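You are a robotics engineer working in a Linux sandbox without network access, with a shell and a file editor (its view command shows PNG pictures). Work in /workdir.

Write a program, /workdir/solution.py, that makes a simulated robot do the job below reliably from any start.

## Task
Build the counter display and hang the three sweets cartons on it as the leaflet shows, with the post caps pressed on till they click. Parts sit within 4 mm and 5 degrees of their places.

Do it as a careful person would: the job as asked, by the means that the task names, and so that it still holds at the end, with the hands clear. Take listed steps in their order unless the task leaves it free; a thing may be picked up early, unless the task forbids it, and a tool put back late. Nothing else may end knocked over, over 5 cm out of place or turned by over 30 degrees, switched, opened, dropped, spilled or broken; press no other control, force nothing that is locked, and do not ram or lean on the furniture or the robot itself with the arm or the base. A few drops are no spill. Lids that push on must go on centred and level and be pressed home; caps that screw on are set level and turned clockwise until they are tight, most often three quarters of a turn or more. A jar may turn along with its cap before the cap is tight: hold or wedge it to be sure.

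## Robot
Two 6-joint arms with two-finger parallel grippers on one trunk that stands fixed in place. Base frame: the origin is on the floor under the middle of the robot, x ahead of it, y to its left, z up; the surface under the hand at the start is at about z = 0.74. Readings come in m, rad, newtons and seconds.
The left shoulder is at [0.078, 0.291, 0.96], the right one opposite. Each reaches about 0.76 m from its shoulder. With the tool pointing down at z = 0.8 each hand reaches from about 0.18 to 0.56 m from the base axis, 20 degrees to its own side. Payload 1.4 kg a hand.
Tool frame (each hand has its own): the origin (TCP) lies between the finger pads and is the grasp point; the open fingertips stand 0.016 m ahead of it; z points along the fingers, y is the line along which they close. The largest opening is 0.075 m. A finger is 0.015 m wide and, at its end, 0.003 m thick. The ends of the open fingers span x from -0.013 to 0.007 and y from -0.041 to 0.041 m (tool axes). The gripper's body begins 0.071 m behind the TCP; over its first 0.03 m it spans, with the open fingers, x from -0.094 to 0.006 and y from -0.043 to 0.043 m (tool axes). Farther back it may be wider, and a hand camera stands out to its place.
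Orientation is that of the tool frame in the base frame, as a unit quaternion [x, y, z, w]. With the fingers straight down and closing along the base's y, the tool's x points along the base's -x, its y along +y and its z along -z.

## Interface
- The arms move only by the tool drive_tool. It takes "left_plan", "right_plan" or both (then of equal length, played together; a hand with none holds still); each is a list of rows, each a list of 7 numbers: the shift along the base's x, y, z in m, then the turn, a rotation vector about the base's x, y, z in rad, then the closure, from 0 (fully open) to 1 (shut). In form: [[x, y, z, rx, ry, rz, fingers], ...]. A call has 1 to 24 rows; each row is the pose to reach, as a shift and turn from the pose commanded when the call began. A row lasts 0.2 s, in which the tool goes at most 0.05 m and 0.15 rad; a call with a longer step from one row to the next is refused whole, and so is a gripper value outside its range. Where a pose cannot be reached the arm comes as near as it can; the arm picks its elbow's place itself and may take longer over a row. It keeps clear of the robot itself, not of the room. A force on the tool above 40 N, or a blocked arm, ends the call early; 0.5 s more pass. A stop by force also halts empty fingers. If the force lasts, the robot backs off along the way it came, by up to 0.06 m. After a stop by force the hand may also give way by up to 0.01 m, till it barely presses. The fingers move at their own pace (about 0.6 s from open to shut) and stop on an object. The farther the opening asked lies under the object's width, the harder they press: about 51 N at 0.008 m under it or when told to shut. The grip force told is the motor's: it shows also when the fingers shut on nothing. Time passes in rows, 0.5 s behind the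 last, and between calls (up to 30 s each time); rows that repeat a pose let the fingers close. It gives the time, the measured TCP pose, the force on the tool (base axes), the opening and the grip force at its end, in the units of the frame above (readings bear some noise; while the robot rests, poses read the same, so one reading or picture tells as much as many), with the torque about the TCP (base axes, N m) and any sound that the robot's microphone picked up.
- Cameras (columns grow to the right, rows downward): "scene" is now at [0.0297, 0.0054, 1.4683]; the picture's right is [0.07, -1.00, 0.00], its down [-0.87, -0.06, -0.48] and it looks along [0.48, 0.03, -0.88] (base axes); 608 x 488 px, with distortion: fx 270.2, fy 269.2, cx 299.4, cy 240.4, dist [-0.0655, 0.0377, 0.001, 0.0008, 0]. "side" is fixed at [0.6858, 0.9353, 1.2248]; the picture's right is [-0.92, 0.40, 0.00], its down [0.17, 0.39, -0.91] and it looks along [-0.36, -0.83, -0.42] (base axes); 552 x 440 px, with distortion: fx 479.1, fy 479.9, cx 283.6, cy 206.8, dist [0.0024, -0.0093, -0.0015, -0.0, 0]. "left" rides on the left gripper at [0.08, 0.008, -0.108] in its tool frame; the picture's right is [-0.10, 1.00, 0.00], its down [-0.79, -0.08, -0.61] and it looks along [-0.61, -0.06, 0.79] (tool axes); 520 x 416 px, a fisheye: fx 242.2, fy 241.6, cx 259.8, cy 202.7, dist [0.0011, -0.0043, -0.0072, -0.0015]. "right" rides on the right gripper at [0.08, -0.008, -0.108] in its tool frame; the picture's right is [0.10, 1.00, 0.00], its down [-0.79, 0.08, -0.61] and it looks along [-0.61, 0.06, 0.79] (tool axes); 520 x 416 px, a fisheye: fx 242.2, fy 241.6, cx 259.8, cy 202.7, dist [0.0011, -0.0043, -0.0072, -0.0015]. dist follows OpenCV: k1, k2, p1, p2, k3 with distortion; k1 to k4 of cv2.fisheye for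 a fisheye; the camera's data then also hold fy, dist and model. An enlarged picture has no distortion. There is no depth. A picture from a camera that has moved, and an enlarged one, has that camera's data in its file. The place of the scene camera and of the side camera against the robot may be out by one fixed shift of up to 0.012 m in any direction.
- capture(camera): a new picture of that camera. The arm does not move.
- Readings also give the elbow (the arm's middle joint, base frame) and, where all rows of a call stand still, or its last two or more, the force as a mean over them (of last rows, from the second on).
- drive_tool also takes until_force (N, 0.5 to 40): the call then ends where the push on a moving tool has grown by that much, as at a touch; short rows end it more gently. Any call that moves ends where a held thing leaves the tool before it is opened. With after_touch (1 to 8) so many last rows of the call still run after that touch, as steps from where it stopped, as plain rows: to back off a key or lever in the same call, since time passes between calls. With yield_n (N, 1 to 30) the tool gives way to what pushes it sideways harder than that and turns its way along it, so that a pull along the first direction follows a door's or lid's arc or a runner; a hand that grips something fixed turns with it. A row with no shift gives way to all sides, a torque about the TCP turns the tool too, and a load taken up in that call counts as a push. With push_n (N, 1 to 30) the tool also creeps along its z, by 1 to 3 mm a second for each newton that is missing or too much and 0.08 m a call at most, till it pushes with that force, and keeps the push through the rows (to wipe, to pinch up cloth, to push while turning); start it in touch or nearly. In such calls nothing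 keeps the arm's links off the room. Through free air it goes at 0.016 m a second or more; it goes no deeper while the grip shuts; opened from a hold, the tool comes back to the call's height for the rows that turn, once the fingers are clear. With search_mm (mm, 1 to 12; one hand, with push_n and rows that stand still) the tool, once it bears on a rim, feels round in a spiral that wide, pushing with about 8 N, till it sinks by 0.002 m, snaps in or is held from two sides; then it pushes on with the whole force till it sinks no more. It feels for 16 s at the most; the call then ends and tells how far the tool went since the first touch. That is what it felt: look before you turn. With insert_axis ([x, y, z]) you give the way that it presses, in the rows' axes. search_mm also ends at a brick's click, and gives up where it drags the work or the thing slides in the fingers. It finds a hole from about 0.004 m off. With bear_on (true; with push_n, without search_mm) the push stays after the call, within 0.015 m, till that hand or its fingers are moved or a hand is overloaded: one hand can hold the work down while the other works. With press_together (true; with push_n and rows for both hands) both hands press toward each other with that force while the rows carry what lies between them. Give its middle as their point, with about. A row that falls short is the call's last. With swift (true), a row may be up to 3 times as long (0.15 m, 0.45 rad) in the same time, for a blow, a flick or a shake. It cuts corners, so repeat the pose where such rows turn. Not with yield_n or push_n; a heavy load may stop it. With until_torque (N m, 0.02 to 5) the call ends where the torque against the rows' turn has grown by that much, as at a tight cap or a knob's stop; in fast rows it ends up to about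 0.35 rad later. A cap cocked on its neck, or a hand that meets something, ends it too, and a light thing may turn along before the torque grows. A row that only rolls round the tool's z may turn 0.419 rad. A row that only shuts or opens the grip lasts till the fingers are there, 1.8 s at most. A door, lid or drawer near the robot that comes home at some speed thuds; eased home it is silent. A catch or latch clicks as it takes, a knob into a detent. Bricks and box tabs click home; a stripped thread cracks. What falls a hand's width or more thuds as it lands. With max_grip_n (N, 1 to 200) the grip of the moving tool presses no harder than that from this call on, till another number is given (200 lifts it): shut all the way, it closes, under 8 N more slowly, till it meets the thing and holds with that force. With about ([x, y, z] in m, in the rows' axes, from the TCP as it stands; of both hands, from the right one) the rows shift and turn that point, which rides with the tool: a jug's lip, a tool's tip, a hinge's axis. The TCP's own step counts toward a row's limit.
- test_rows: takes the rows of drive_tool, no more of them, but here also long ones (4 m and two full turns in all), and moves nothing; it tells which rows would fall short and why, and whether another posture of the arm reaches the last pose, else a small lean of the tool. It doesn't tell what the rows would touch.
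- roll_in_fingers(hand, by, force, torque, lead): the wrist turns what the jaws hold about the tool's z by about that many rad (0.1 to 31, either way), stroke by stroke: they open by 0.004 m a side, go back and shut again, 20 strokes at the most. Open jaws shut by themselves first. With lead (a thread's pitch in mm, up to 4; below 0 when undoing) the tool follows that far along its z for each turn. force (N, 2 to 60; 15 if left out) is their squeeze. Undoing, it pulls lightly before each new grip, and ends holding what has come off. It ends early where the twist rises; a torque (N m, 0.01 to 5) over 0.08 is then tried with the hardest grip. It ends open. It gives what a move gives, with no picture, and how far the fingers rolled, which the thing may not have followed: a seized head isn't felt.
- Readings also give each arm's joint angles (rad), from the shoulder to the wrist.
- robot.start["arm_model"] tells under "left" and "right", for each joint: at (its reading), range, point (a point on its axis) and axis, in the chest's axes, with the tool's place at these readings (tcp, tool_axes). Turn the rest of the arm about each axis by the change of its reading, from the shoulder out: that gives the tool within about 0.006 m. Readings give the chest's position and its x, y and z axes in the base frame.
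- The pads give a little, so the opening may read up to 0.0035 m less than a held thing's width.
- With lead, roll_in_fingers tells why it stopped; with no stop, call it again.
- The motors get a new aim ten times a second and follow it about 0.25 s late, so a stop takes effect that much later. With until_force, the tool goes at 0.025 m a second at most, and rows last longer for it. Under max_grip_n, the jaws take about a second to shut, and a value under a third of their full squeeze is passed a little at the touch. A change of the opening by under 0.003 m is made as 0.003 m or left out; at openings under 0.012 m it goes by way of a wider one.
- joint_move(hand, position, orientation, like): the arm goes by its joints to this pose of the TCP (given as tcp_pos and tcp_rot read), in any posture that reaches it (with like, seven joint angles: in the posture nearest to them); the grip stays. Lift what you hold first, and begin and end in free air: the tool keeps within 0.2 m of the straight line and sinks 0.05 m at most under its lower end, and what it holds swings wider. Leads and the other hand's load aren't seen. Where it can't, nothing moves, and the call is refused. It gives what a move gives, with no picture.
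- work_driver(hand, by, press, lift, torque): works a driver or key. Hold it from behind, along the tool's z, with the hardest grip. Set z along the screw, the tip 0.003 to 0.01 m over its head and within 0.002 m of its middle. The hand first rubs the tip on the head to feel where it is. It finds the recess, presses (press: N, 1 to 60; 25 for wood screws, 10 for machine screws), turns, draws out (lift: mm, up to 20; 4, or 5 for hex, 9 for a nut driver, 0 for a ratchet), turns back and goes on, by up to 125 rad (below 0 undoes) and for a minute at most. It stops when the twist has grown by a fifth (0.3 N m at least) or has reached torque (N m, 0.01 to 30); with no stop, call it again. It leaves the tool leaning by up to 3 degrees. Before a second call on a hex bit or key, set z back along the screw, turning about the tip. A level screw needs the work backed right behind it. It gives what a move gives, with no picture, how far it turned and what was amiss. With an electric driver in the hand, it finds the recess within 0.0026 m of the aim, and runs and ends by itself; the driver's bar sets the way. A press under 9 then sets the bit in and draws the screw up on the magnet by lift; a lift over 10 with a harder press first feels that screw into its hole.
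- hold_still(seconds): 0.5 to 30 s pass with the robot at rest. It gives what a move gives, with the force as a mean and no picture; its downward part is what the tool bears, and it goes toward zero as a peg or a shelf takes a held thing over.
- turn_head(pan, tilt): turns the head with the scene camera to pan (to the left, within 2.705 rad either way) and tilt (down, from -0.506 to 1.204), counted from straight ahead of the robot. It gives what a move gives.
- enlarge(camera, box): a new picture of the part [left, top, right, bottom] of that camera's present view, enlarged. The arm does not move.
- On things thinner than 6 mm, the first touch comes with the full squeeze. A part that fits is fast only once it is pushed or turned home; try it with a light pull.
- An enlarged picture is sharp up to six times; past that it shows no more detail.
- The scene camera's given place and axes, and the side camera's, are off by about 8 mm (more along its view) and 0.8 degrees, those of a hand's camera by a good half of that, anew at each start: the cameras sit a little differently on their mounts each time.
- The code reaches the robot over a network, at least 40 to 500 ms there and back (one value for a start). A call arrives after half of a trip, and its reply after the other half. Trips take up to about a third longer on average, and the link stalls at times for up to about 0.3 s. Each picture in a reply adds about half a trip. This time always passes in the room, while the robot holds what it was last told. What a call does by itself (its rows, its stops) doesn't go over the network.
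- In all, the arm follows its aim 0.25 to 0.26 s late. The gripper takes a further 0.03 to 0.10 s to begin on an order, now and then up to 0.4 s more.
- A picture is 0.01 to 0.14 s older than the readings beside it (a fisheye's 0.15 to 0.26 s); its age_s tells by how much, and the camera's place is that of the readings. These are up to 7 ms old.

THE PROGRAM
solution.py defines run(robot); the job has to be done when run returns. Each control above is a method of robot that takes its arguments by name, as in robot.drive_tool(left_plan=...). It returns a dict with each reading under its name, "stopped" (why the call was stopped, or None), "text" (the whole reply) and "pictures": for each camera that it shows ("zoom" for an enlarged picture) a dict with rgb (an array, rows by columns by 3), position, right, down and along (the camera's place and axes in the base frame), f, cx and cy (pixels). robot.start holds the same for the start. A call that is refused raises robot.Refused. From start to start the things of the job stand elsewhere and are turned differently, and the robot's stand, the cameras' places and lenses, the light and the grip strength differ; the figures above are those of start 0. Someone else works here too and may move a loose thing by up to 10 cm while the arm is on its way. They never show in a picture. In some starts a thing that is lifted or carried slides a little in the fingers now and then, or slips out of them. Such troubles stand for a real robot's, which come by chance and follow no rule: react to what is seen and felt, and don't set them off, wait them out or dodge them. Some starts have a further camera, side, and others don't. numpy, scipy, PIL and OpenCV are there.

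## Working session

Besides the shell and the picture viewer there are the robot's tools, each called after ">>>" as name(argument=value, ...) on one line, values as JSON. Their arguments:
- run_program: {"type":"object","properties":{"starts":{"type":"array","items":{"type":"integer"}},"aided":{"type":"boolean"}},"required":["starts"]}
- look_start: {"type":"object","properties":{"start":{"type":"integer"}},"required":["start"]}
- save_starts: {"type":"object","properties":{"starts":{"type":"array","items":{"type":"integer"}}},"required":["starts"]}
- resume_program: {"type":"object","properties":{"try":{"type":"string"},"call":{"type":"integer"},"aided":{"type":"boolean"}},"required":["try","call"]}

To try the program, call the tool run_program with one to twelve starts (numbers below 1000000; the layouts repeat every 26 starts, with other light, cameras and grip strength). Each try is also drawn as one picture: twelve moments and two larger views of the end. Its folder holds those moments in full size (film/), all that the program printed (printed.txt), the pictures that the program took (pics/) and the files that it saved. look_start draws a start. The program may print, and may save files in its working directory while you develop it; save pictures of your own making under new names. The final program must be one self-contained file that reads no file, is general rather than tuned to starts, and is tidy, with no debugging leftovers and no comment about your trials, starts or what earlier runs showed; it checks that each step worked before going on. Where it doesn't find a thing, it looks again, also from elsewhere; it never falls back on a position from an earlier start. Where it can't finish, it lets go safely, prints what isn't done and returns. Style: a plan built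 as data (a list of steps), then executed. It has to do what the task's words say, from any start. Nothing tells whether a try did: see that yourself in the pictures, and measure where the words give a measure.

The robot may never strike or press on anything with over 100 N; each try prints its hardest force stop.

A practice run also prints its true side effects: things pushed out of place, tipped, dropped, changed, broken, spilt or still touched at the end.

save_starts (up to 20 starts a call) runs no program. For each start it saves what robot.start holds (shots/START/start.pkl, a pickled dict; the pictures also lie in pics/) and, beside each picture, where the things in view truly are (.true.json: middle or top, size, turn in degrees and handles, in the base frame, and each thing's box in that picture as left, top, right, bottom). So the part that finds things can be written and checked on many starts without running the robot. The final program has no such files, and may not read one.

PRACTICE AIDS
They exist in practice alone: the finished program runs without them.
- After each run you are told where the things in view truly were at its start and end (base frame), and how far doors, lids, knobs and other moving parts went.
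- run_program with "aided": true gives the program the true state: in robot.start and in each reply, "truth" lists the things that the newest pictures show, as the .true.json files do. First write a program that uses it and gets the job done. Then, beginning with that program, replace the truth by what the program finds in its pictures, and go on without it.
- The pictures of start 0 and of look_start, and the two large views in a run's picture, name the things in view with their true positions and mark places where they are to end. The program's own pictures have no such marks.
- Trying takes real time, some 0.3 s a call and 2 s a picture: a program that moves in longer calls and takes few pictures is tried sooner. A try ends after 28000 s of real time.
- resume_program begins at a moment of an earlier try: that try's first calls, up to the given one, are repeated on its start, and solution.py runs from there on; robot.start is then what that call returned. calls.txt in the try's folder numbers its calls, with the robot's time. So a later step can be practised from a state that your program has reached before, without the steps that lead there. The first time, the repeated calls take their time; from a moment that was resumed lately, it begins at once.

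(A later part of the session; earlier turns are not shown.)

```bash
cd /workdir; ls src dev | head -120; wc -l src/*.py; cat src/g_job.py
```

```text
dev:
006_start3.pkl
006_start9.pkl
__pycache__
b10.py
b3.py
b4.py
b5.py
b6.py
b7.py
b8.py
b9.py
bench0.py
bench1.py
bench2.py
bench3.py
built_021.py
cal.py
cams3.pkl
capdata.py
capflip.py
capset.py
capstat.py
crop.py
draw.py
drops.txt
ed.py
ex.py
f0.py
f1.py
f2.py
f3.py
f4.py
firstfit.py
h1.py
h2.py
hookset.py
j0.py
j1.py
j2.py
j3.py
j4.py
k0.py
k1.py
k2.py
k3.py
kin.py
lk.py
m.py
main_dev.py
main_drop.py
main_resume.py
mdl.py
mem.py
p0.py
p1.py
p2.py
p3.py
postslide.py
raw.py
rb.py
resume.txt
show.py
src_1030
src_1210
src_1420
src_1640
src_1830
src_2030
src_2035
src_2130
st.py
sum.sh
t0.py
t1.py
t10.py
t11.py
t12.py
t13.py
t14.py
t15.py
t16.py
t17.py
t2.py
t20.py
t21.py
t22.py
t23.py
t24.py
t25.py
t26.py
t27.py
t28.py
t29.py
t3.py
t30.py
t31.py
t32.py
t33.py
t34.py
t35.py
t36.py
t37.py
t4.py
t40.py
t41.py
t42.py
t43.py
t44.py
t45.py
t46.py
t47.py
t48.py
t49.py
t5.py
t50.py
t51.py
t52.py
t53.py
t54.py
   147 src/a_geometry.py
   251 src/b_shapes.py
   797 src/c_planning.py
   234 src/d_vision.py
   494 src/e_finding.py
   357 src/f_robot.py
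   753 src/g_job.py
  3033 total
from f_robot import *  # DEV


# ---------------------------------------------------------------- keeping track of the parts

# Left-hand tool poses in the base frame (mm, then lean, heading and roll in degrees); the right hand's are mirrored.
LOOKOUTS = [(300, 250, 1000, 0, 0, 0), (350, 200, 970, 20, -50, 20), (330, 120, 980, 10, 40, -50), (380, 280, 960, 5, -20, -70)]
FOUND = 0.15


def ball(middle, radius):
    return middle + radius * np.vstack([np.zeros(3), np.eye(3), -np.eye(3)])


def nearest_same(part, T, like):
    """Pose T, turned so that the part looks the same and comes nearest to the pose like."""
    return max((T @ same for same in SAME[part.kind]), key=lambda S: np.trace(S[:3, :3].T @ like[:3, :3]))


def doubt(part, frame, spread):
    """Covariance of a part's pose about its middle, from the spread of its shifts and turns in a frame of its own."""
    middle = inv(frame) @ pose(part.shape.centre)
    J = untwist(inv(middle) @ twist(1e-5 * np.eye(6)) @ middle).T / 1e-5 * spread
    return J @ J.T


def in_fingers(hand):
    return doubt(hand.part, hand.grasp.tool, sigmas(0.8, 0.6) if hand.shown else sigmas((4, 1, 4), (1.2, 5, 1.2)))


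def in_place(part):
    """How a part may sit in its fixture or in the display."""
    shift, angle = {"foot": (0.7, 0.15), "post": (0.7, 0.7), "hook": (1.5, 1.5), "cap": (1.5, 2), "carton": (4, 4)}.get(part.kind, (1.5, 1))
    return doubt(part, np.eye(4), sigmas(shift, angle))


class Eyes:
    """Finds the parts and measures where they are."""

    def __init__(self, rig):
        self.rig, self.world, self.hands = rig, rig.world, rig.hands
        self.earlier = {}       # for each loose part, the views of it since it last moved
        self.lettering = np.nan     # of the sign, as it stood in its rack

    def lookout(self, hand, k):
        x, y, z, lean, heading, roll = LOOKOUTS[k]
        side = hand.arm.side
        T = inv(self.world.kit) @ at(x, side * y, z, rot(Z, side * heading * DEG) @ rot(Y, -lean * DEG) @ rot(Z, side * roll * DEG) @ DOWN)
        q = hand.arm.solve(T)
        return self.look_from(hand, q) if hand.arm.gap(q[None], OPEN, self.world.planes(hand.index))[0] > 0.02 else []

    def look_from(self, hand, q, spots=()):
        self.hands[1 - hand.index].park()
        try:
            hand.travel(q, OPEN)
            return self.rig.look(hand, spots=spots)[1]
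        except Trouble:
            hand.withdraw()
            return []

    def survey(self):
        """Finds the head's place and the loose things, and learns each arm's errors."""
        tiles = self.rig.tiles()
        self.rig.fit_head(tiles, sigmas(3, 0.5))
        views, sign = self.rig.head_views(tiles), self.world.in_seat("rack sign")
        self.lettering = lettering(sign.pose, views, self.world.standing([sign]))
        self.locate_lost(views)
        for hand in self.hands:
            views += [view for k in range(len(LOOKOUTS)) for view in self.lookout(hand, k)]
            hand.park()
        for part in self.world.loose():
            self.recognise(part, views)
        self.locate_lost(views)

    def lost(self):
        return [p for p in self.world.parts if p.pose is None]

    def ways_to_sit(self, part, seat):
        """The poses in which a lost part may be in a seat. A carton that hung there may have turned, or slid along the peg."""
        T = self.world.as_built(seat).pose
        hung = part.kind == "carton" and part.last is not None and norm(part.last[:3, 3] - apply(T, part.shape.centre)) < 0.03
        return [T @ at(x) @ turn(Z, a) for x in (0, 9, 18) for a in (0, 17, -17, 34, -34)] if hung else [T]

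    def locate_lost(self, views, enough=FOUND):
        """Looks for each lost part in the seats of its kind, and lying anywhere. Gives the poses that are too doubtful."""
        hunches = {}
        for part in self.lost():
            bodies = self.world.standing()
            seats = self.world.free_seats(part)
            options = [(*confirm(part, T, views, bodies), seat) for seat in seats for T in self.ways_to_sit(part, seat)]
            options = [option for option in options if option[0] > (0.25 if part.shape.radius > 0.1 else FOUND)]
            if not any(score > 2 * FOUND for score, _, _ in options):
                options.append((*search(part, views, bodies), None))
            score, T, seat = max(options, key=lambda option: option[0])
            if score > enough:
                part.lay(T, seat)
                self.earlier[part] = best_views(views, part.middle, lambda view: 1)
                self.tell_way_round(part, views)
            elif score > FOUND:
                hunches[part] = T
                TRACE.say("hunch", round(score, 2), (1000 * apply(T, part.shape.centre)).round())  # DEV
            TRACE.found(self, part)  # DEV
        return hunches

    def recognise(self, part, views):
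        """Finds a loose part anew near where it was. If the views show that place and it is not there, it counts as lost."""
        bodies = self.world.standing([part])
        if all(view.clear(apply(part.pose, part.shape.points), bodies).mean() < 0.25 for view in views):
            TRACE.say("out of sight", part.name)  # DEV
            return
        earlier = self.earlier.pop(part, [])
        score, T = identify(part, part.middle, views, bodies)
        if score < 2 * FOUND and (by_edges := confirm(part, part.pose, views, bodies))[0] > 2 * FOUND:
            score, T = by_edges
        if score > FOUND and earlier and norm(apply(T, part.shape.centre) - part.middle) < 7 * MM:
            both, S = identify(part, part.middle, views + earlier, bodies)
            T, earlier = (S, earlier) if both > 0.75 * score else (T, [])
        else:
            earlier = []
        if score > FOUND:
            kept = T[:3, 2] @ part.pose[:3, 2]
            T = T @ TURNED_OVER[part.kind] if part.belief * kept < -0.3 else T
            part.lay(nearest_same(part, T, part.pose))
            part.belief *= kept**2
            self.earlier[part] = best_views(views + earlier, part.middle, lambda view: 1)
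            self.tell_way_round(part, views)
        else:
            part.missed += (part.middle,)
            part.lose()
        TRACE.found(self, part, score, views)  # DEV

    def tell_way_round(self, part, views):
        """Turns a part's pose over if a cap's mouth or the sign's lettering shows that it is so. Tells whether it did."""
        if part.kind not in TURNED_OVER or part.seat and part.seat.mates:
            return False
        bodies, over = self.world.standing([part]), part.pose @ TURNED_OVER[part.kind]
        pro, contra = (hollowness(T, views, bodies) if part.kind == "cap" else 2 * likeness(self.lettering, lettering(T, views, bodies))
                       for T in (part.pose, over))
        belief = part.belief + pro - contra
        part.belief = min(abs(belief), 1.3)
        TRACE.say("way round", "%.2f %.2f %.2f" % (pro, contra, belief), "FLIP" * int(belief < 0))  # DEV
        if belief < 0:
            part.pose = over
        return belief < 0

    def gone(self, part, view):
        """Whether a view shows bare ground where a loose part should be."""
        if not colour_tells(part, part.middle):
            return False
        projection, vote = view.patch(part, part.middle, self.world.standing([part]))
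        return vote[outlines(part.shape, projection @ part.pose[None], vote.shape)[0] > 0].mean() < -0.4

    def glance(self):
        """Looks whether the loose things are still where they were, and finds those that are not."""
        def shows_edges(part):
            views = self.rig.head_views([self.rig.close_up(ball(part.middle, part.shape.radius))])
            return confirm(part, part.pose, views, self.world.standing([part]))[0] > 2 * FOUND

        view, = self.rig.head_views([self.rig.capture("scene")])
        moved = [part for part in self.world.loose() if self.gone(part, view) and not shows_edges(part)]
        for part in moved:
            TRACE.say("gone", part.name)  # DEV
            part.lose()
        if moved:
            self.find_lost()

    def find_lost(self):
        """Searches from the head, then from the free hands. A doubtful find is taken only when no better one turns up."""
        for hand in self.hands:
            hand.park()
        views = self.rig.head_views(self.rig.tiles())
        for part in self.world.loose():
            if any(self.gone(part, view) for view in views):
                self.recognise(part, views)
        for _ in range(0 if any(hand.part for hand in self.hands) else 5):
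            hunches = self.locate_lost(views, 2 * FOUND)
            if self.lost():
                views += self.look_for(part := self.world.rng.choice(self.lost()), hunches.get(part), views)
        self.locate_lost(views)
        for hand in self.hands:
            hand.park()

    def look_for(self, part, hunch, views):
        """Looks from a hand at where a lost part is likeliest: at a hunch, or near its last place and not yet well seen."""
        points, bodies = np.mgrid[-250:230:24, -540:540:24, 16:17].reshape(3, -1).T * MM, self.world.standing([part])
        odds = 0.03 + (0 * points[:, 0] if part.last is None else np.exp(-(norm(points[:, :2] - part.last[:2, 3], axis=1) / 0.14) ** 2))
        spot = None if hunch is None else apply(hunch, part.shape.centre)
        if hunch is not None:
            odds += np.exp(-(norm((points - spot)[:, :2], axis=1) / 0.05) ** 2) * 0.03 / part.shape.radius * odds.sum() / 10
        for view in views:
            odds *= 1 - 0.75 * view.clear(points, bodies) * ramp(view.grain(points), 0.3 * part.shape.radius, 0.08 * part.shape.radius)
        odds *= (planes_of(bodies) @ np.insert(points, 3, 1, axis=1).T).max(1).min(0) > 0
        (q, merit), hand = max(((self.world.vantage(hand.index, hand.calibration.mount, points, odds), hand) for hand in self.hands),
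                               key=lambda option: option[0][1])
        TRACE.say("look for", part.name, hand.name, round(merit / odds.sum(), 2), (1000 * points[odds.argmax()]).round(), (1000 * hand.arm.frames(q)[-1][:3, 3]).round())  # DEV
        return self.look_from(hand, q, [ball(points[odds.argmax()], max(0.08, part.shape.radius))])

    def measure(self, hand, part, point):
        """Looks closely at a part that the hand is about to take at point, or has just left."""
        if part.seat.name == "table":
            self.recognise(part, self.rig.look(hand, spots=[ball(part.middle, min(part.shape.radius * 1.4, 0.1))], unsure=[part])[1])
        elif all(self.rig.look(hand, {part: wide * in_place(part)}, [ball(point, 0.04)])[0][part] < SURE for wide in (1, 16)):
            part.lose()
        if part.pose is None:
            raise Trouble(f"the {part.name} is not where it was")

    def check_hold(self, hand, seat=None):
        """Measures how the part sits in the fingers, and where the parts stand that make the seat."""
        part, mates = hand.part, self.world.mates(seat) if seat else []
        mine = apply(part.pose, part.shape.points)
        spots = [mine[::7]] if part.kind == "post" or not mates else []
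        for mate in mates:
            theirs = apply(mate.pose, mate.shape.points)
            apart = norm(mine[:, None] - theirs, axis=2)
            close = apart < apart.min() + 0.022
            spots.append(np.vstack([mine[close.any(1)], theirs[close.any(0)]]))
        for wide, enough in ((1, SURE if hand.shown else 0.42), (1 if hand.shown else 10, 0.36), (1, SURE), (1, SURE)):
            doubts = {part: wide * in_fingers(hand), **{mate: in_place(mate) for mate in mates}}
            before = [mate.pose for mate in mates]
            quality, views = self.rig.look(hand, doubts, spots)
            for mate, T in zip(mates, before):
                mate.pose = mate.pose if self.world.sits_well(mate) else T
            poor = quality[part] < enough
            slid = (part.kind in TELLING_SIDE or poor and wide > 1) and self.seek_in_hand(hand, views, far=poor or not hand.shown)
            if not (poor or slid):
                if part.kind == "post":
                    slide = slot_shift(part.pose, views, self.world.standing([part]))
                    slide[2, 3] and TRACE.say("slots", slide[2, 3])  # DEV
                    part.pose, hand.grasp = part.pose @ slide, replace(hand.grasp, tool=inv(slide) @ hand.grasp.tool)
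                break
            hand.shown = False
        hand.baffled = hand.baffled + 1 if poor else 0
        if poor:
            raise Trouble(f"the {part.name} is not to be made out in the {hand.name} hand")
        return views

    def seek_in_hand(self, hand, views, far):
        """Tries whether the part fits clearly better slid, swung or tipped in the fingers, or turned flat to the pads."""
        part, grasp, tool = hand.part, hand.grasp.tool, hand.tool
        closing = grasp[:3, 1]
        flat = Rotation.align_vectors([np.sign(closing) * (np.abs(closing) == np.abs(closing).max())], [closing])[0].as_matrix()
        holds = [grasp, pose(grasp[:3, 3], flat @ grasp[:3, :3])][:1 + (hand.grasp.skew > 4 * DEG)]
        if hand.reading("width") < hand.grasp.width - 4 * MM:
            holds += tipped(part.shape, grasp, hand.reading("width") + MM)
        shifts = [*itertools.product((0, 10, -10), (0, 10, 22, 34, 46)), *np.outer((-20, -30, -40), tool[2, [0, 2]])]
        moves = np.array([at(x, 0, z + 8) @ turn(Y, a) @ at(z=-8) for a in (0, -15, 15, -30, 30, -50, 50, -75, 75)[:9 if far else 3]
                          for x, z in shifts[:None if far and abs(a) < 20 else 1]])
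        holds = np.concatenate([hold @ inv(moves) for hold in holds])
        holds = holds[(gap(PADS, holds, part.shape.planes) < 6 * MM) & (hand_gap(holds, hand.reading("width"), part.shape.planes) > -8 * MM)]
        bodies = self.world.standing([part])

        def between_pads(hold, spread):
< truncated lines 382-579 >
....005)

    def press_home(self, part):
        """Presses a cap down on its middle with the shut fingertips, harder and harder, till it clicks."""
        presses = fingertip_presses((0, 0, part.shape.corners[:, 2].max() / MM))
        cost, backs = self.world.reach(part, replace(part.seat, pose=part.pose, way=up(5)), presses)
        best = (cost + presses.cost).argmin()
        if not np.isfinite(cost[best]):
            raise Trouble(f"there is no way to press the {part.name}")
        hand, press, clicks = self.hands[presses.hand[best]], presses[best], self.rig.clicks
        TRACE.say("press", hand.name, press.tool[:3, 2].round(2), press.tool[:3, 0].round(2), cost[best].round(2))  # DEV
        with self.trying(part.pose, press):
            self.hands[1 - hand.index].park()
            hand.travel_to(part.pose @ press.tool @ pose(backs[best]), 0)
            self.eyes.measure(hand, part, part.middle)
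            T = self.world.as_built(part.seat).pose @ press.tool
            hand.slide(at(z=10) @ T)
            hand.settle(at(z=10) @ T, MM)
            hand.slide(T, step=0.005)
            for force in (7, 13, 17, 21, 25, 30):
                hand.press(T, force)
                TRACE.say("cap", force, (1000 * step_between(T, hand.tool)).round(1), hand.reading("force"))  # DEV
                if self.rig.clicks > clicks or norm((hand.tool - T)[:2, 3]) > 7 * MM:
                    break
            hand.press(T, 0)
            hand.slide(at(z=10) @ T, T @ pose(backs[best]))
            part.clicked = self.rig.clicks > clicks
            self.eyes.measure(hand, part, part.middle)
            if not part.clicked:
                raise Trouble(f"the {part.name} did not click")

    def put(self, hand, leg):
        """Brings the held part into a seat, lets go, backs off and looks at it."""
        part, seat, clicks = hand.part, leg.seat, self.rig.clicks
        back = self.world.reach(part, seat, leg.grasp[None])[1][0]
        self.hands[1 - hand.index].park()
        hand.travel_to(self.with_headroom(hand, self.world.as_built(seat).poses()[-1] @ hand.grasp.tool))
        for nudge in NUDGES:
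            way = self.line_up(hand, seat, nudge)
            if self.enter(hand, seat, way):
                break
            hand.slide(*way[-2::-1])
            hand.shown = False
        else:
            raise Trouble(f"the {part.name} does not go into place")
        hand.let_go(barely=seat.way == PEG_WAY)
        seat, part.clicked = SEATS.get(seat.name, seat), self.rig.clicks > clicks
        part.lay(nearest_same(part, self.world.as_built(seat).pose, seat.pose), seat)
        point = hand.tool[:3, 3]
        hand.slide(hand.tool @ pose(back), step=0.008)
        self.eyes.measure(hand, part, point)

    def route(self, part, goal, without=()):
        hand = self.holder(part)
        return self.world.route(part, hand.grasp[None] if hand else self.world.pickups(part, without), goal, without)

    def bring(self, part, goal, leg=None):
        """Takes a part to the goal seat, by way of other seats or the other hand where one grasp will not do."""
        for _ in range(12):
            if hand := self.holder(part):
                self.eyes.present(hand)
            if not leg or hand and not (hand.index == leg.grasp.hand
                                        and same_pose(part, inv(hand.grasp.tool), inv(leg.grasp.tool), 2 * MM, 3 * DEG)):
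                planned, leg = leg, self.route(part, goal)
                if planned and planned.final and leg and not leg.final:
                    self.world.failures.append((planned.grasp.hand, planned.seat.pose @ planned.grasp.tool))
            TRACE.leg(self, part, leg)  # DEV
            if leg is None:
                raise Trouble(f"no way to bring the {part.name} there")
            if not hand:
                with self.trying(part.pose, leg.grasp):
                    self.pick(self.hands[leg.grasp.hand], part, leg.grasp)
                leg = leg if self.holder(part) else None
            elif leg.taker is not None:
                with self.trying(leg.seat.pose, leg.taker):
                    self.hand_over(hand, leg)
            else:
                with self.trying(leg.seat.pose, leg.grasp):
                    self.put(hand, leg)
                if leg.final:
                    return
                leg = None
        raise Trouble(f"the {part.name} does not get any nearer")

    def get_rid(self, hand):
        """Puts down whatever the hand holds, wherever it can. A part that is not to be made out is set on the mat by feel."""
        if not hand.part:
            return
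        bolder, blind = replace(hand.grasp, leeway=4 * hand.grasp.leeway), hand.baffled > 1
        leg = self.world.riddance(hand.part, hand.grasp, blind) or self.world.riddance(hand.part, bolder, blind)
        if leg is None:
            raise Trouble(f"there is nowhere to put the {hand.part.name} down")
        with self.trying(leg.seat.pose, leg.grasp):
            if blind:
                self.hands[1 - hand.index].park()
                hand.travel_to(self.with_headroom(hand, leg.seat.poses()[-1] @ hand.grasp.tool))
                hand.unload()
            else:
                self.put(hand, leg)


# ---------------------------------------------------------------- the job

@dataclass(frozen=True)
class Step:
    words: str
    kind: str
    goal: str
    colour: str = None
    action: str = "place"

    def takes(self, part):
        return part.kind == self.kind and self.colour in (None, part.colour)


PLAN = [
    Step("the left post into the foot", "post", "socket 0"),
    Step("the right post into the foot", "post", "socket 1"),
    Step("the plain pegboard into the grooves", "plain", "grooves plain"),
    Step("the notched pegboard into the grooves", "notched", "grooves notched"),
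    Step("the left hook into its notch", "hook", "notch 0"),
    Step("the middle hook into its notch", "hook", "notch 1"),
    Step("the right hook into its notch", "hook", "notch 2"),
    Step("the sign into the grooves", "sign", "grooves sign"),
    Step("the left cap onto its post", "cap", "top 0"),
    Step("the left cap pressed till it clicks", "cap", "top 0", action="press"),
    Step("the right cap onto its post", "cap", "top 1"),
    Step("the right cap pressed till it clicks", "cap", "top 1", action="press"),
    Step("the red carton onto the left hook", "carton", "peg 0", "red"),
    Step("the yellow carton onto the middle hook", "carton", "peg 1", "yellow"),
    Step("the pink carton onto the right hook", "carton", "peg 2", "pink"),
]
MOST_SETBACKS = 14


class Job:
    def __init__(self, robot, plan):
        self.plan, self.finished, self.given_up, self.checks = plan, set(), set(), collections.Counter()
        self.rig = Rig(robot)
        self.world, self.hands = self.rig.world, self.rig.hands
        self.eyes = Eyes(self.rig)
        self.handler = Handler(self.rig, self.eyes)
        self.world.parts += [Part(f"{step.colour} carton", "carton", None, None, step.colour) for step in plan if step.colour]
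        self.world.parts += [Part("cap", "cap", None, None, "black") for step in plan if step.action == "press"]

    def is_done(self, step):
        part = self.world.in_seat(step.goal)
        return part and (part.clicked if step.action == "press" else step in self.finished)

    def undone(self):
        return [step for step in self.plan if not self.is_done(step)]

    def goal_of(self, part):
        steps = [step for step in self.plan if step.takes(part)]
        return SEATS[min(steps, key=lambda step: norm(SEATS[step.goal].pose[:3, 3] - part.middle)).goal]

    def put_aside(self, part, helps=lambda: True):
        """Moves a loose part to a better place, one at which helps() holds."""
        T, seat = part.pose, part.seat
        for leg in self.world.asides(part, self.goal_of(part)):
            part.lay(leg.seat.pose)
            good = helps()
            part.lay(T, seat)
            if good:
                self.handler.bring(part, leg.seat, leg)
                return True
        return False

    def clear_behind(self):
        """Moves the loose things that the display would shut in, each when it is easiest to get at."""
        for part in self.world.loose():
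            if part.kind in SET_DOWN and part.middle[0] > -0.06 and (later := self.world.built().hardship(part)) > 2.8:
                now, soon = self.world.hardship(part), self.world.built(["post"]).hardship(part)
                TRACE.say("behind", part.name, "%.1f %.1f %.1f" % (now, soon, later))  # DEV
                if now < later - 0.7 and (now < soon + 0.3 or all(self.world.in_seat(f"socket {i}") for i in (0, 1))):
                    self.put_aside(part)

    def clear_way(self, part, goal):
        """Moves a loose thing that stands in the way of a part."""
        others = [p for p in self.world.loose() if p is not part and p.kind in SET_DOWN]
        others.sort(key=lambda p: min(norm(p.middle - part.middle), norm(p.middle - goal.pose[:3, 3])))
        for count in (1, 2, 3):
            for group in itertools.combinations(others[:5 - count // 2], count):
                if self.handler.route(part, goal, group):
                    for blocker in group:
                        TRACE.say("blocker", blocker.name)  # DEV
                        if self.put_aside(blocker, lambda: self.handler.route(part, goal, [p for p in group if p is not blocker])):
                            return
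        if part in self.world.loose():
            part.cramped = min(part.cramped + 1.5, 4.5)
            self.eyes.recognise(part, self.eyes.look_for(part, part.pose, []))
        raise Trouble(f"there is no way to get at the {part.name}")

    def candidates(self, step):
        """The parts that could be used for a step, the handiest first."""
        used = [self.world.in_seat(other.goal) for other in self.finished if other is not step]
        spare = [p for p in self.world.parts if step.takes(p) and p not in used]
        if all(p.pose is None for p in spare):
            self.eyes.find_lost()
        spare = [p for p in spare if p.pose is not None]
        if not spare:
            raise Trouble(f"no {step.kind} is to be found")
        return sorted(spare, key=lambda p: (p is not self.world.in_seat(step.goal), self.handler.holder(p) is None, -p.middle[1]))

    def place(self, step):
        """Works on bringing a part to its seat. The step is finished only once the part has been seen to sit well."""
        goal, part = SEATS[step.goal], self.world.in_seat(step.goal)
        self.finished.discard(step)
        if part and step.takes(part):
            self.checks[step] += 1
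            TRACE.say("sits", part.name, (step_between(self.world.as_built(part.seat).pose @ pose(part.shape.centre), nearest_same(part, part.pose, part.seat.pose) @ pose(part.shape.centre)) / sigmas(1, 1)).round(1))  # DEV
            if self.world.sits_well(part, roughly=part.kind == "cap") or self.checks[step] > 3:
                return self.finished.add(step)
        for hand in self.hands:
            if hand.part and (hand.baffled > 1 or not step.takes(hand.part)):
                self.handler.get_rid(hand)
        self.eyes.glance()
        if step.kind in ("post", "plain") and not any(hand.part for hand in self.hands):
            self.clear_behind()
        parts = self.candidates(step)
        if self.world.in_seat(step.goal) is not part:
            return
        for part in parts:
            if leg := self.handler.route(part, goal):
                return self.handler.bring(part, goal, leg)
            if hand := self.handler.holder(part):
                return self.handler.get_rid(hand)
        self.clear_way(parts[0], goal)

    def press(self, step):
        """Presses a cap home. If it will not click, it is set on anew where it sits askew, and in the end left as it is."""
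        part = self.world.in_seat(step.goal)
        self.checks[step] += 1
        if self.checks[step] % 3 == 0 and not self.world.sits_well(part):
            self.handler.bring(part, SEATS[step.goal])
        elif self.checks[step] > 5:
            self.given_up.add(step)
        else:
            self.handler.press_home(part)

    def inspect(self):
        """Looks the finished display over from the head. The parts that rest on all the others tell for them."""
        for hand in self.hands:
            hand.park()
        views = self.rig.head_views([self.rig.close_up(ball(0.14 * Z, 0.15))])
        for part in [p for p in self.world.parts if p.kind in ("sign", "cap", "carton")]:
            score = confirm(part, part.pose, views, self.world.standing([part]))[0]
            TRACE.found(self, part)  # DEV
            if score < FOUND:
                part.lose()
                raise Trouble(f"the {part.name} is no longer in its place")

    def recover(self):
        """Gets the free hands clear, looks at the kit and at what is held, and finds what has been lost."""
        for hand in self.hands:
            hand.withdraw()
        self.rig.follow_kit()
        for hand in self.hands:
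            hand.shown = False
            if hand.part and not hand.baffled:
                with contextlib.suppress(Trouble):
                    self.handler.secure(hand)
        if self.eyes.lost():
            self.eyes.find_lost()

    def execute(self):
        """Does the first step that is still to do, again and again, and gives up after too many setbacks on one."""
        setbacks = collections.Counter()
        chores = [self.eyes.survey]
        while max(setbacks.values(), default=0) < MOST_SETBACKS:
            step = next((step for step in self.undone() if step not in self.given_up), None)
            try:
                if chores:
                    chores.pop()()
                elif step:
                    setbacks[step] or TRACE.save(self, str(self.plan.index(step)))  # DEV
                    setbacks[step] += 0.5
                    getattr(self, step.action)(step)
                else:
                    return self.inspect()
            except Exception as trouble:
                print(f"Setback: {trouble}.")
                TRACE.say("TROUBLE", trouble, "" if isinstance(trouble, Trouble) else "BUG " + __import__("traceback").format_exc())  # DEV
                setbacks[step] += 0.5
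                self.world.seed += 1
                chores.append(self.recover)

    def leave(self):
        """Puts down what is held and takes the hands away."""
        for hand in self.hands:
            for action in [self.handler.get_rid] * 3 + [Hand.unload] + [Hand.withdraw] * 2:
                with contextlib.suppress(Trouble):
                    action(hand)


def run(robot):
    try:
        job = Job(robot, PLAN)
    except Trouble as trouble:
        return print(f"Nothing is done: {trouble}.")
    job.execute()
    job.leave()
    for step in job.undone():
        print(f"Not done: {step.words}.")
```

```bash
cd /workdir; sed -n 236,452p src/g_job.py
```

```text
    def seek_in_hand(self, hand, views, far):
        """Tries whether the part fits clearly better slid, swung or tipped in the fingers, or turned flat to the pads."""
        part, grasp, tool = hand.part, hand.grasp.tool, hand.tool
        closing = grasp[:3, 1]
        flat = Rotation.align_vectors([np.sign(closing) * (np.abs(closing) == np.abs(closing).max())], [closing])[0].as_matrix()
        holds = [grasp, pose(grasp[:3, 3], flat @ grasp[:3, :3])][:1 + (hand.grasp.skew > 4 * DEG)]
        if hand.reading("width") < hand.grasp.width - 4 * MM:
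            holds += tipped(part.shape, grasp, hand.reading("width") + MM)
        shifts = [*itertools.product((0, 10, -10), (0, 10, 22, 34, 46)), *np.outer((-20, -30, -40), tool[2, [0, 2]])]
        moves = np.array([at(x, 0, z + 8) @ turn(Y, a) @ at(z=-8) for a in (0, -15, 15, -30, 30, -50, 50, -75, 75)[:9 if far else 3]
                          for x, z in shifts[:None if far and abs(a) < 20 else 1]])
        holds = np.concatenate([hold @ inv(moves) for hold in holds])
        holds = holds[(gap(PADS, holds, part.shape.planes) < 6 * MM) & (hand_gap(holds, hand.reading("width"), part.shape.planes) > -8 * MM)]
        bodies = self.world.standing([part])

        def between_pads(hold, spread):
            T, match = fit_part(part, tool @ inv(hold), views, bodies, spread)
            return T, match * (gap(PADS, (inv(T) @ tool)[None], part.shape.planes)[0] < MM) * ramp(tint(part, T, views, bodies), 0, 0.4)

        T, present = between_pads(grasp, sigmas(0.4, 0.4))
        T, match = max([(T, present)] + [between_pads(hold, sigmas(4, 5)) for hold in holds], key=lambda fit: fit[1])
        better = match > max(0.4, present + 0.07) and not same_pose(part, T, part.pose, 1.5 * MM, 3 * DEG)
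        TRACE.say("seek in hand" if better else "holds", "%.2f %.2f" % (present, match), (step_between(part.pose, T) / sigmas(1, 1)).round())  # DEV
        if better:
            part.pose, hand.grasp = T, replace(hand.grasp, tool=inv(T) @ tool, width=np.array(hand.reading("width") + MM))
        return better

    def present(self, hand):
        """Shows a held hook or cap to the head, as the hand's own camera sees it from one side only. Tells whether it moved."""
        part = hand.part
        if hand.shown or part.kind not in TELLING_SIDE:
            return False
        self.hands[1 - hand.index].park()
        hand.travel(self.world.showing(part, hand.grasp, hand.joints, self.rig.head[:3, 3]))
        TRACE.say("present", part.name)  # DEV
        if self.tell_way_round(part, self.check_hold(hand)):
            hand.grasp = replace(hand.grasp, tool=TURNED_OVER[part.kind] @ hand.grasp.tool)
            self.check_hold(hand)
        hand.shown = True
        return True

    def astride(self, hand, seat):
        """Whether the held hook's lip is behind the board. If it cannot be seen, it is taken to be."""
        hand.shown = False
        with contextlib.suppress(Trouble):
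            self.check_hold(hand, seat)
        x, _, z = apply(inv(self.world.as_built(seat).pose) @ hand.part.pose, np.array([5.2, 0, -17]) * MM)
        TRACE.say("astride", (1000 * np.array([x, z])).round(1))  # DEV
        return x > 0 and z < -4 * MM


# ---------------------------------------------------------------- handling the parts

# Shifts (mm) with which one try after another aims at a seat.
NUDGES = [(0, 0), (0, 0), (0, 1), (0, -1), (1, 0), (-1, 0), (1.4, 1.4), (-1.4, -1.4)]
HEADROOM = {"post": 40, "plain": 20, "notched": 20, "sign": 20}


class Handler:
    """Picks parts up, passes them from hand to hand and puts them into seats."""

    def __init__(self, rig, eyes):
        self.rig, self.eyes, self.world, self.hands = rig, eyes, rig.world, rig.hands

    def holder(self, part):
        return next((hand for hand in self.hands if hand.part is part), None)

    @contextlib.contextmanager
    def trying(self, place, grasp):
        """Notes a grasp at a place if it ends in trouble, so that the next try differs."""
        try:
            yield
        except Trouble:
            self.world.failures.append((grasp.hand, place @ grasp.tool))
            raise

    def close_in(self, hand, part, grasp, back):
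        """From the stand-off to the grasp; shuts the fingers."""
        T = part.pose @ grasp.tool
        hand.aim = hand.read
        self.eyes.earlier.pop(part, None)
        stopped = hand.slide(T @ pose(0.8 * back), T, until_force=12)
        if not stopped and hand.off(T) < 8 * MM:
            hand.settle(T, 1.3 * MM)
            if np.ptp(part.shape.corners @ part.pose[2, :3]) < 8 * MM:
                hand.press(T, 2)
        if hand.off(T) < 5 * MM and hand.take(part, grasp):
            return
        hand.slide(T @ pose(back))
        raise Trouble(f"the {hand.name} hand did not get hold of the {part.name}")

    def pick(self, hand, part, grasp):
        """Takes a part out of its seat, unless a close look shows that it lies otherwise than the grasp needs."""
        self.hands[1 - hand.index].park()
        back = self.world.reach(part, self.world.exit(part), grasp[None])[1][0]
        expected = part.pose
        hand.travel_to(part.pose @ grasp.tool @ pose(back), opening(grasp.width))
        self.eyes.measure(hand, part, apply(part.pose, grasp.tool[:3, 3]))
        seat = self.world.exit(part)
        if same_pose(part, expected, part.pose, 2 * MM, 2.5 * DEG) or (
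                same_pose(part, expected, part.pose, 8 * MM, 12 * DEG) and np.isfinite(self.world.reach(part, seat, grasp[None])[0][0])):
            self.close_in(hand, part, grasp, back)
            *way, last = [T @ grasp.tool for T in seat.poses()[1:]]
            hand.slide(*way, self.with_headroom(hand, last))
            self.secure(hand)

    def secure(self, hand):
        """Measures how a part is held, and gets it clear of its seat even if it has slid down in the fingers."""
        for _ in range(0 if self.eyes.present(hand) else 3):
            self.eyes.check_hold(hand)
            if not hand.lift_clear():
                break

    def with_headroom(self, hand, T):
        """Tool pose T, raised as far as the arm can go toward the height by which the part may slide down in the fingers."""
        poses = pose(np.linspace(0, 60 if hand.baffled else HEADROOM.get(hand.part.kind, 0), 5)[:, None] * MM * Z) @ T
        q = hand.arm.solve(poses)
        clear = hand.arm.gap(q, hand.grasp.width, self.world.planes(hand.index, [hand.part]), hand.load)
        easy = (hand.arm.slack(q) > 2 * LEAST_SLACK) & (clear > min(clear[0] - MM, 0.01))
        return poses[np.append(easy[1:], False).argmin()]

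    def hand_over(self, giver, leg):
        part, taker = giver.part, self.hands[1 - giver.index]
        taker.park()
        giver.travel_to(leg.seat.pose @ giver.grasp.tool)
        self.eyes.check_hold(giver)
        back = self.world.meeting(part, leg.seat.pose, leg.taker, leg.grasp)[1]
        away = self.world.meeting(part, leg.seat.pose, leg.grasp, leg.taker)[1]
        taker.travel_to(part.pose @ leg.taker.tool @ pose(back), opening(leg.taker.width))
        spots = [ball(apply(part.pose, leg.taker.tool[:3, 3]), 0.05)]
        if self.rig.look(taker, {part: doubt(part, pose(part.shape.centre), sigmas(3, 2.5))}, spots)[0][part] < SURE:
            raise Trouble(f"the {taker.name} hand does not see the {part.name}")
        self.close_in(taker, part, leg.taker, back)
        giver.let_go()
        giver.slide(giver.tool @ pose(away))
        giver.park()
        self.secure(taker)

    def line_up(self, hand, seat, nudge):
        """Brings the held part to the start of its way into a seat. Gives the tool's poses along that way."""
        for _ in range(4):
            if self.eyes.present(hand):
                hand.travel_to(self.world.as_built(seat).poses()[-1] @ hand.grasp.tool)
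            if seat.name != "table" or hand.baffled:
                self.eyes.check_hold(hand, seat)
            way = [at(*nudge) @ T @ hand.grasp.tool for T in self.world.as_built(seat).poses()[::-1]]
            if hand.arm.slack(hand.arm.solve(np.array(way))).min() < -0.015:
                raise Trouble(f"the {hand.part.name} has turned too far in the fingers")
            corners = apply(inv(hand.grasp.tool), hand.part.shape.corners)
            heights = corners @ way[0][2, :3]
            near = hand.off(way[0], corners) < 7 * MM
            hand.settle(way[0], (1.2 if seat.mouth else 3) * MM, corners[heights < heights.min() + 0.02])
            if near and (hand.shown or hand.part.kind not in TELLING_SIDE):
                break
        return way

    @staticmethod
    def rub(hand, T, radius, lift):
        """Moves the part round in a circle, lift mm higher than tool pose T has it, and ends at T."""
        middle = pose(apply(T @ inv(hand.grasp.tool), hand.part.shape.centre))
        hand.slide(*[middle @ at(radius * np.cos(a), radius * np.sin(a), lift) @ turn(Z, 0.4 * radius * np.cos(3 * a)) @ inv(middle) @ T
                     for a in np.arange(9) * np.pi / 4], T)

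    def pass_rim(self, hand, seat, way):
        """Lowers the part a little past the seat's rim. While it catches there, it is rubbed round in wider circles."""
        depth = min(12, seat.mouth + 1)
        T = at(z=seat.mouth - depth - seat.way[0][2]) @ way[-2]
        hand.slide(*way[1:-1], T, step=0.008)
        for radius in (2.5, 4.5, None):
            sunk = depth - hand.above(T) / MM
            TRACE.say("probe", round(sunk, 1))  # DEV
            if sunk > min(6, seat.mouth / 2.5):
                return True
            if radius:
                self.rub(hand, T, radius, max(depth - 6, 0))
        return False

    def enter(self, hand, seat, way):
        """Takes the part along the way into the seat. Tells whether it went in."""
        if seat.mouth:
            if not self.pass_rim(hand, seat, way):
                return False
        elif len(way) > 2:
            if hand.slide(*way[1:-1], until_force=6) or hand.off(way[-2]) > 6 * MM:
                return False
            hand.settle(way[-2], 1.3 * MM)
        if seat.way == HOOK_WAY:
            self.find_notch(hand, way[-1])
            return self.eyes.astride(hand, seat)
        end = self.stop_short(hand, way[-1]) if seat.name.startswith("grooves") else way[-1]
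        stopped = hand.slide(end, until_force=10)
        for force in (2, 5):
            if not stopped and hand.above(end) > 2.5 * MM:
                hand.press(end, force)
        TRACE.say("entered", round(hand.above(end) / MM, 1), "short", round((end - way[-1])[2, 3] / MM))  # DEV
        return hand.above(end) < (15 if seat.name == "table" else 25 if hand.part.kind == "post" else 5) * MM

    def stop_short(self, hand, T):
        """Tool pose T, raised if the hand, as it now holds the panel, would come down on a post."""
        poses = pose(np.arange(0, 13, 2)[:, None] * MM * Z) @ T
        clear = hand.arm.gap(hand.arm.solve(poses), opening(hand.grasp.width), self.world.planes(hand.index, [hand.part]))
        return poses[np.minimum(clear, MM).argmax()]

    @staticmethod
    def find_notch(hand, T):
        """Lowers a hook whose lip is behind the board. While it lands on a tooth, it is lifted and tried to the side."""
        hand.slide(T, step=0.005)
        for aside in (0, 1.3, -1.3, 2.4, -2.4):
            TRACE.say("entered", round(hand.above(T) / MM, 1), (1000 * step_between(T, hand.tool)).round(1))  # DEV
            if hand.above(T) < 4 * MM:
                break
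            hand.slide(at(0, aside, 11) @ T)
            hand.settle(at(0, aside, 11) @ T, 0.8 * MM, inv(hand.grasp.tool)[None, :3, 3])
            hand.slide(at(y=aside) @ T, step=0.005)

    def press_home(self, part):
```

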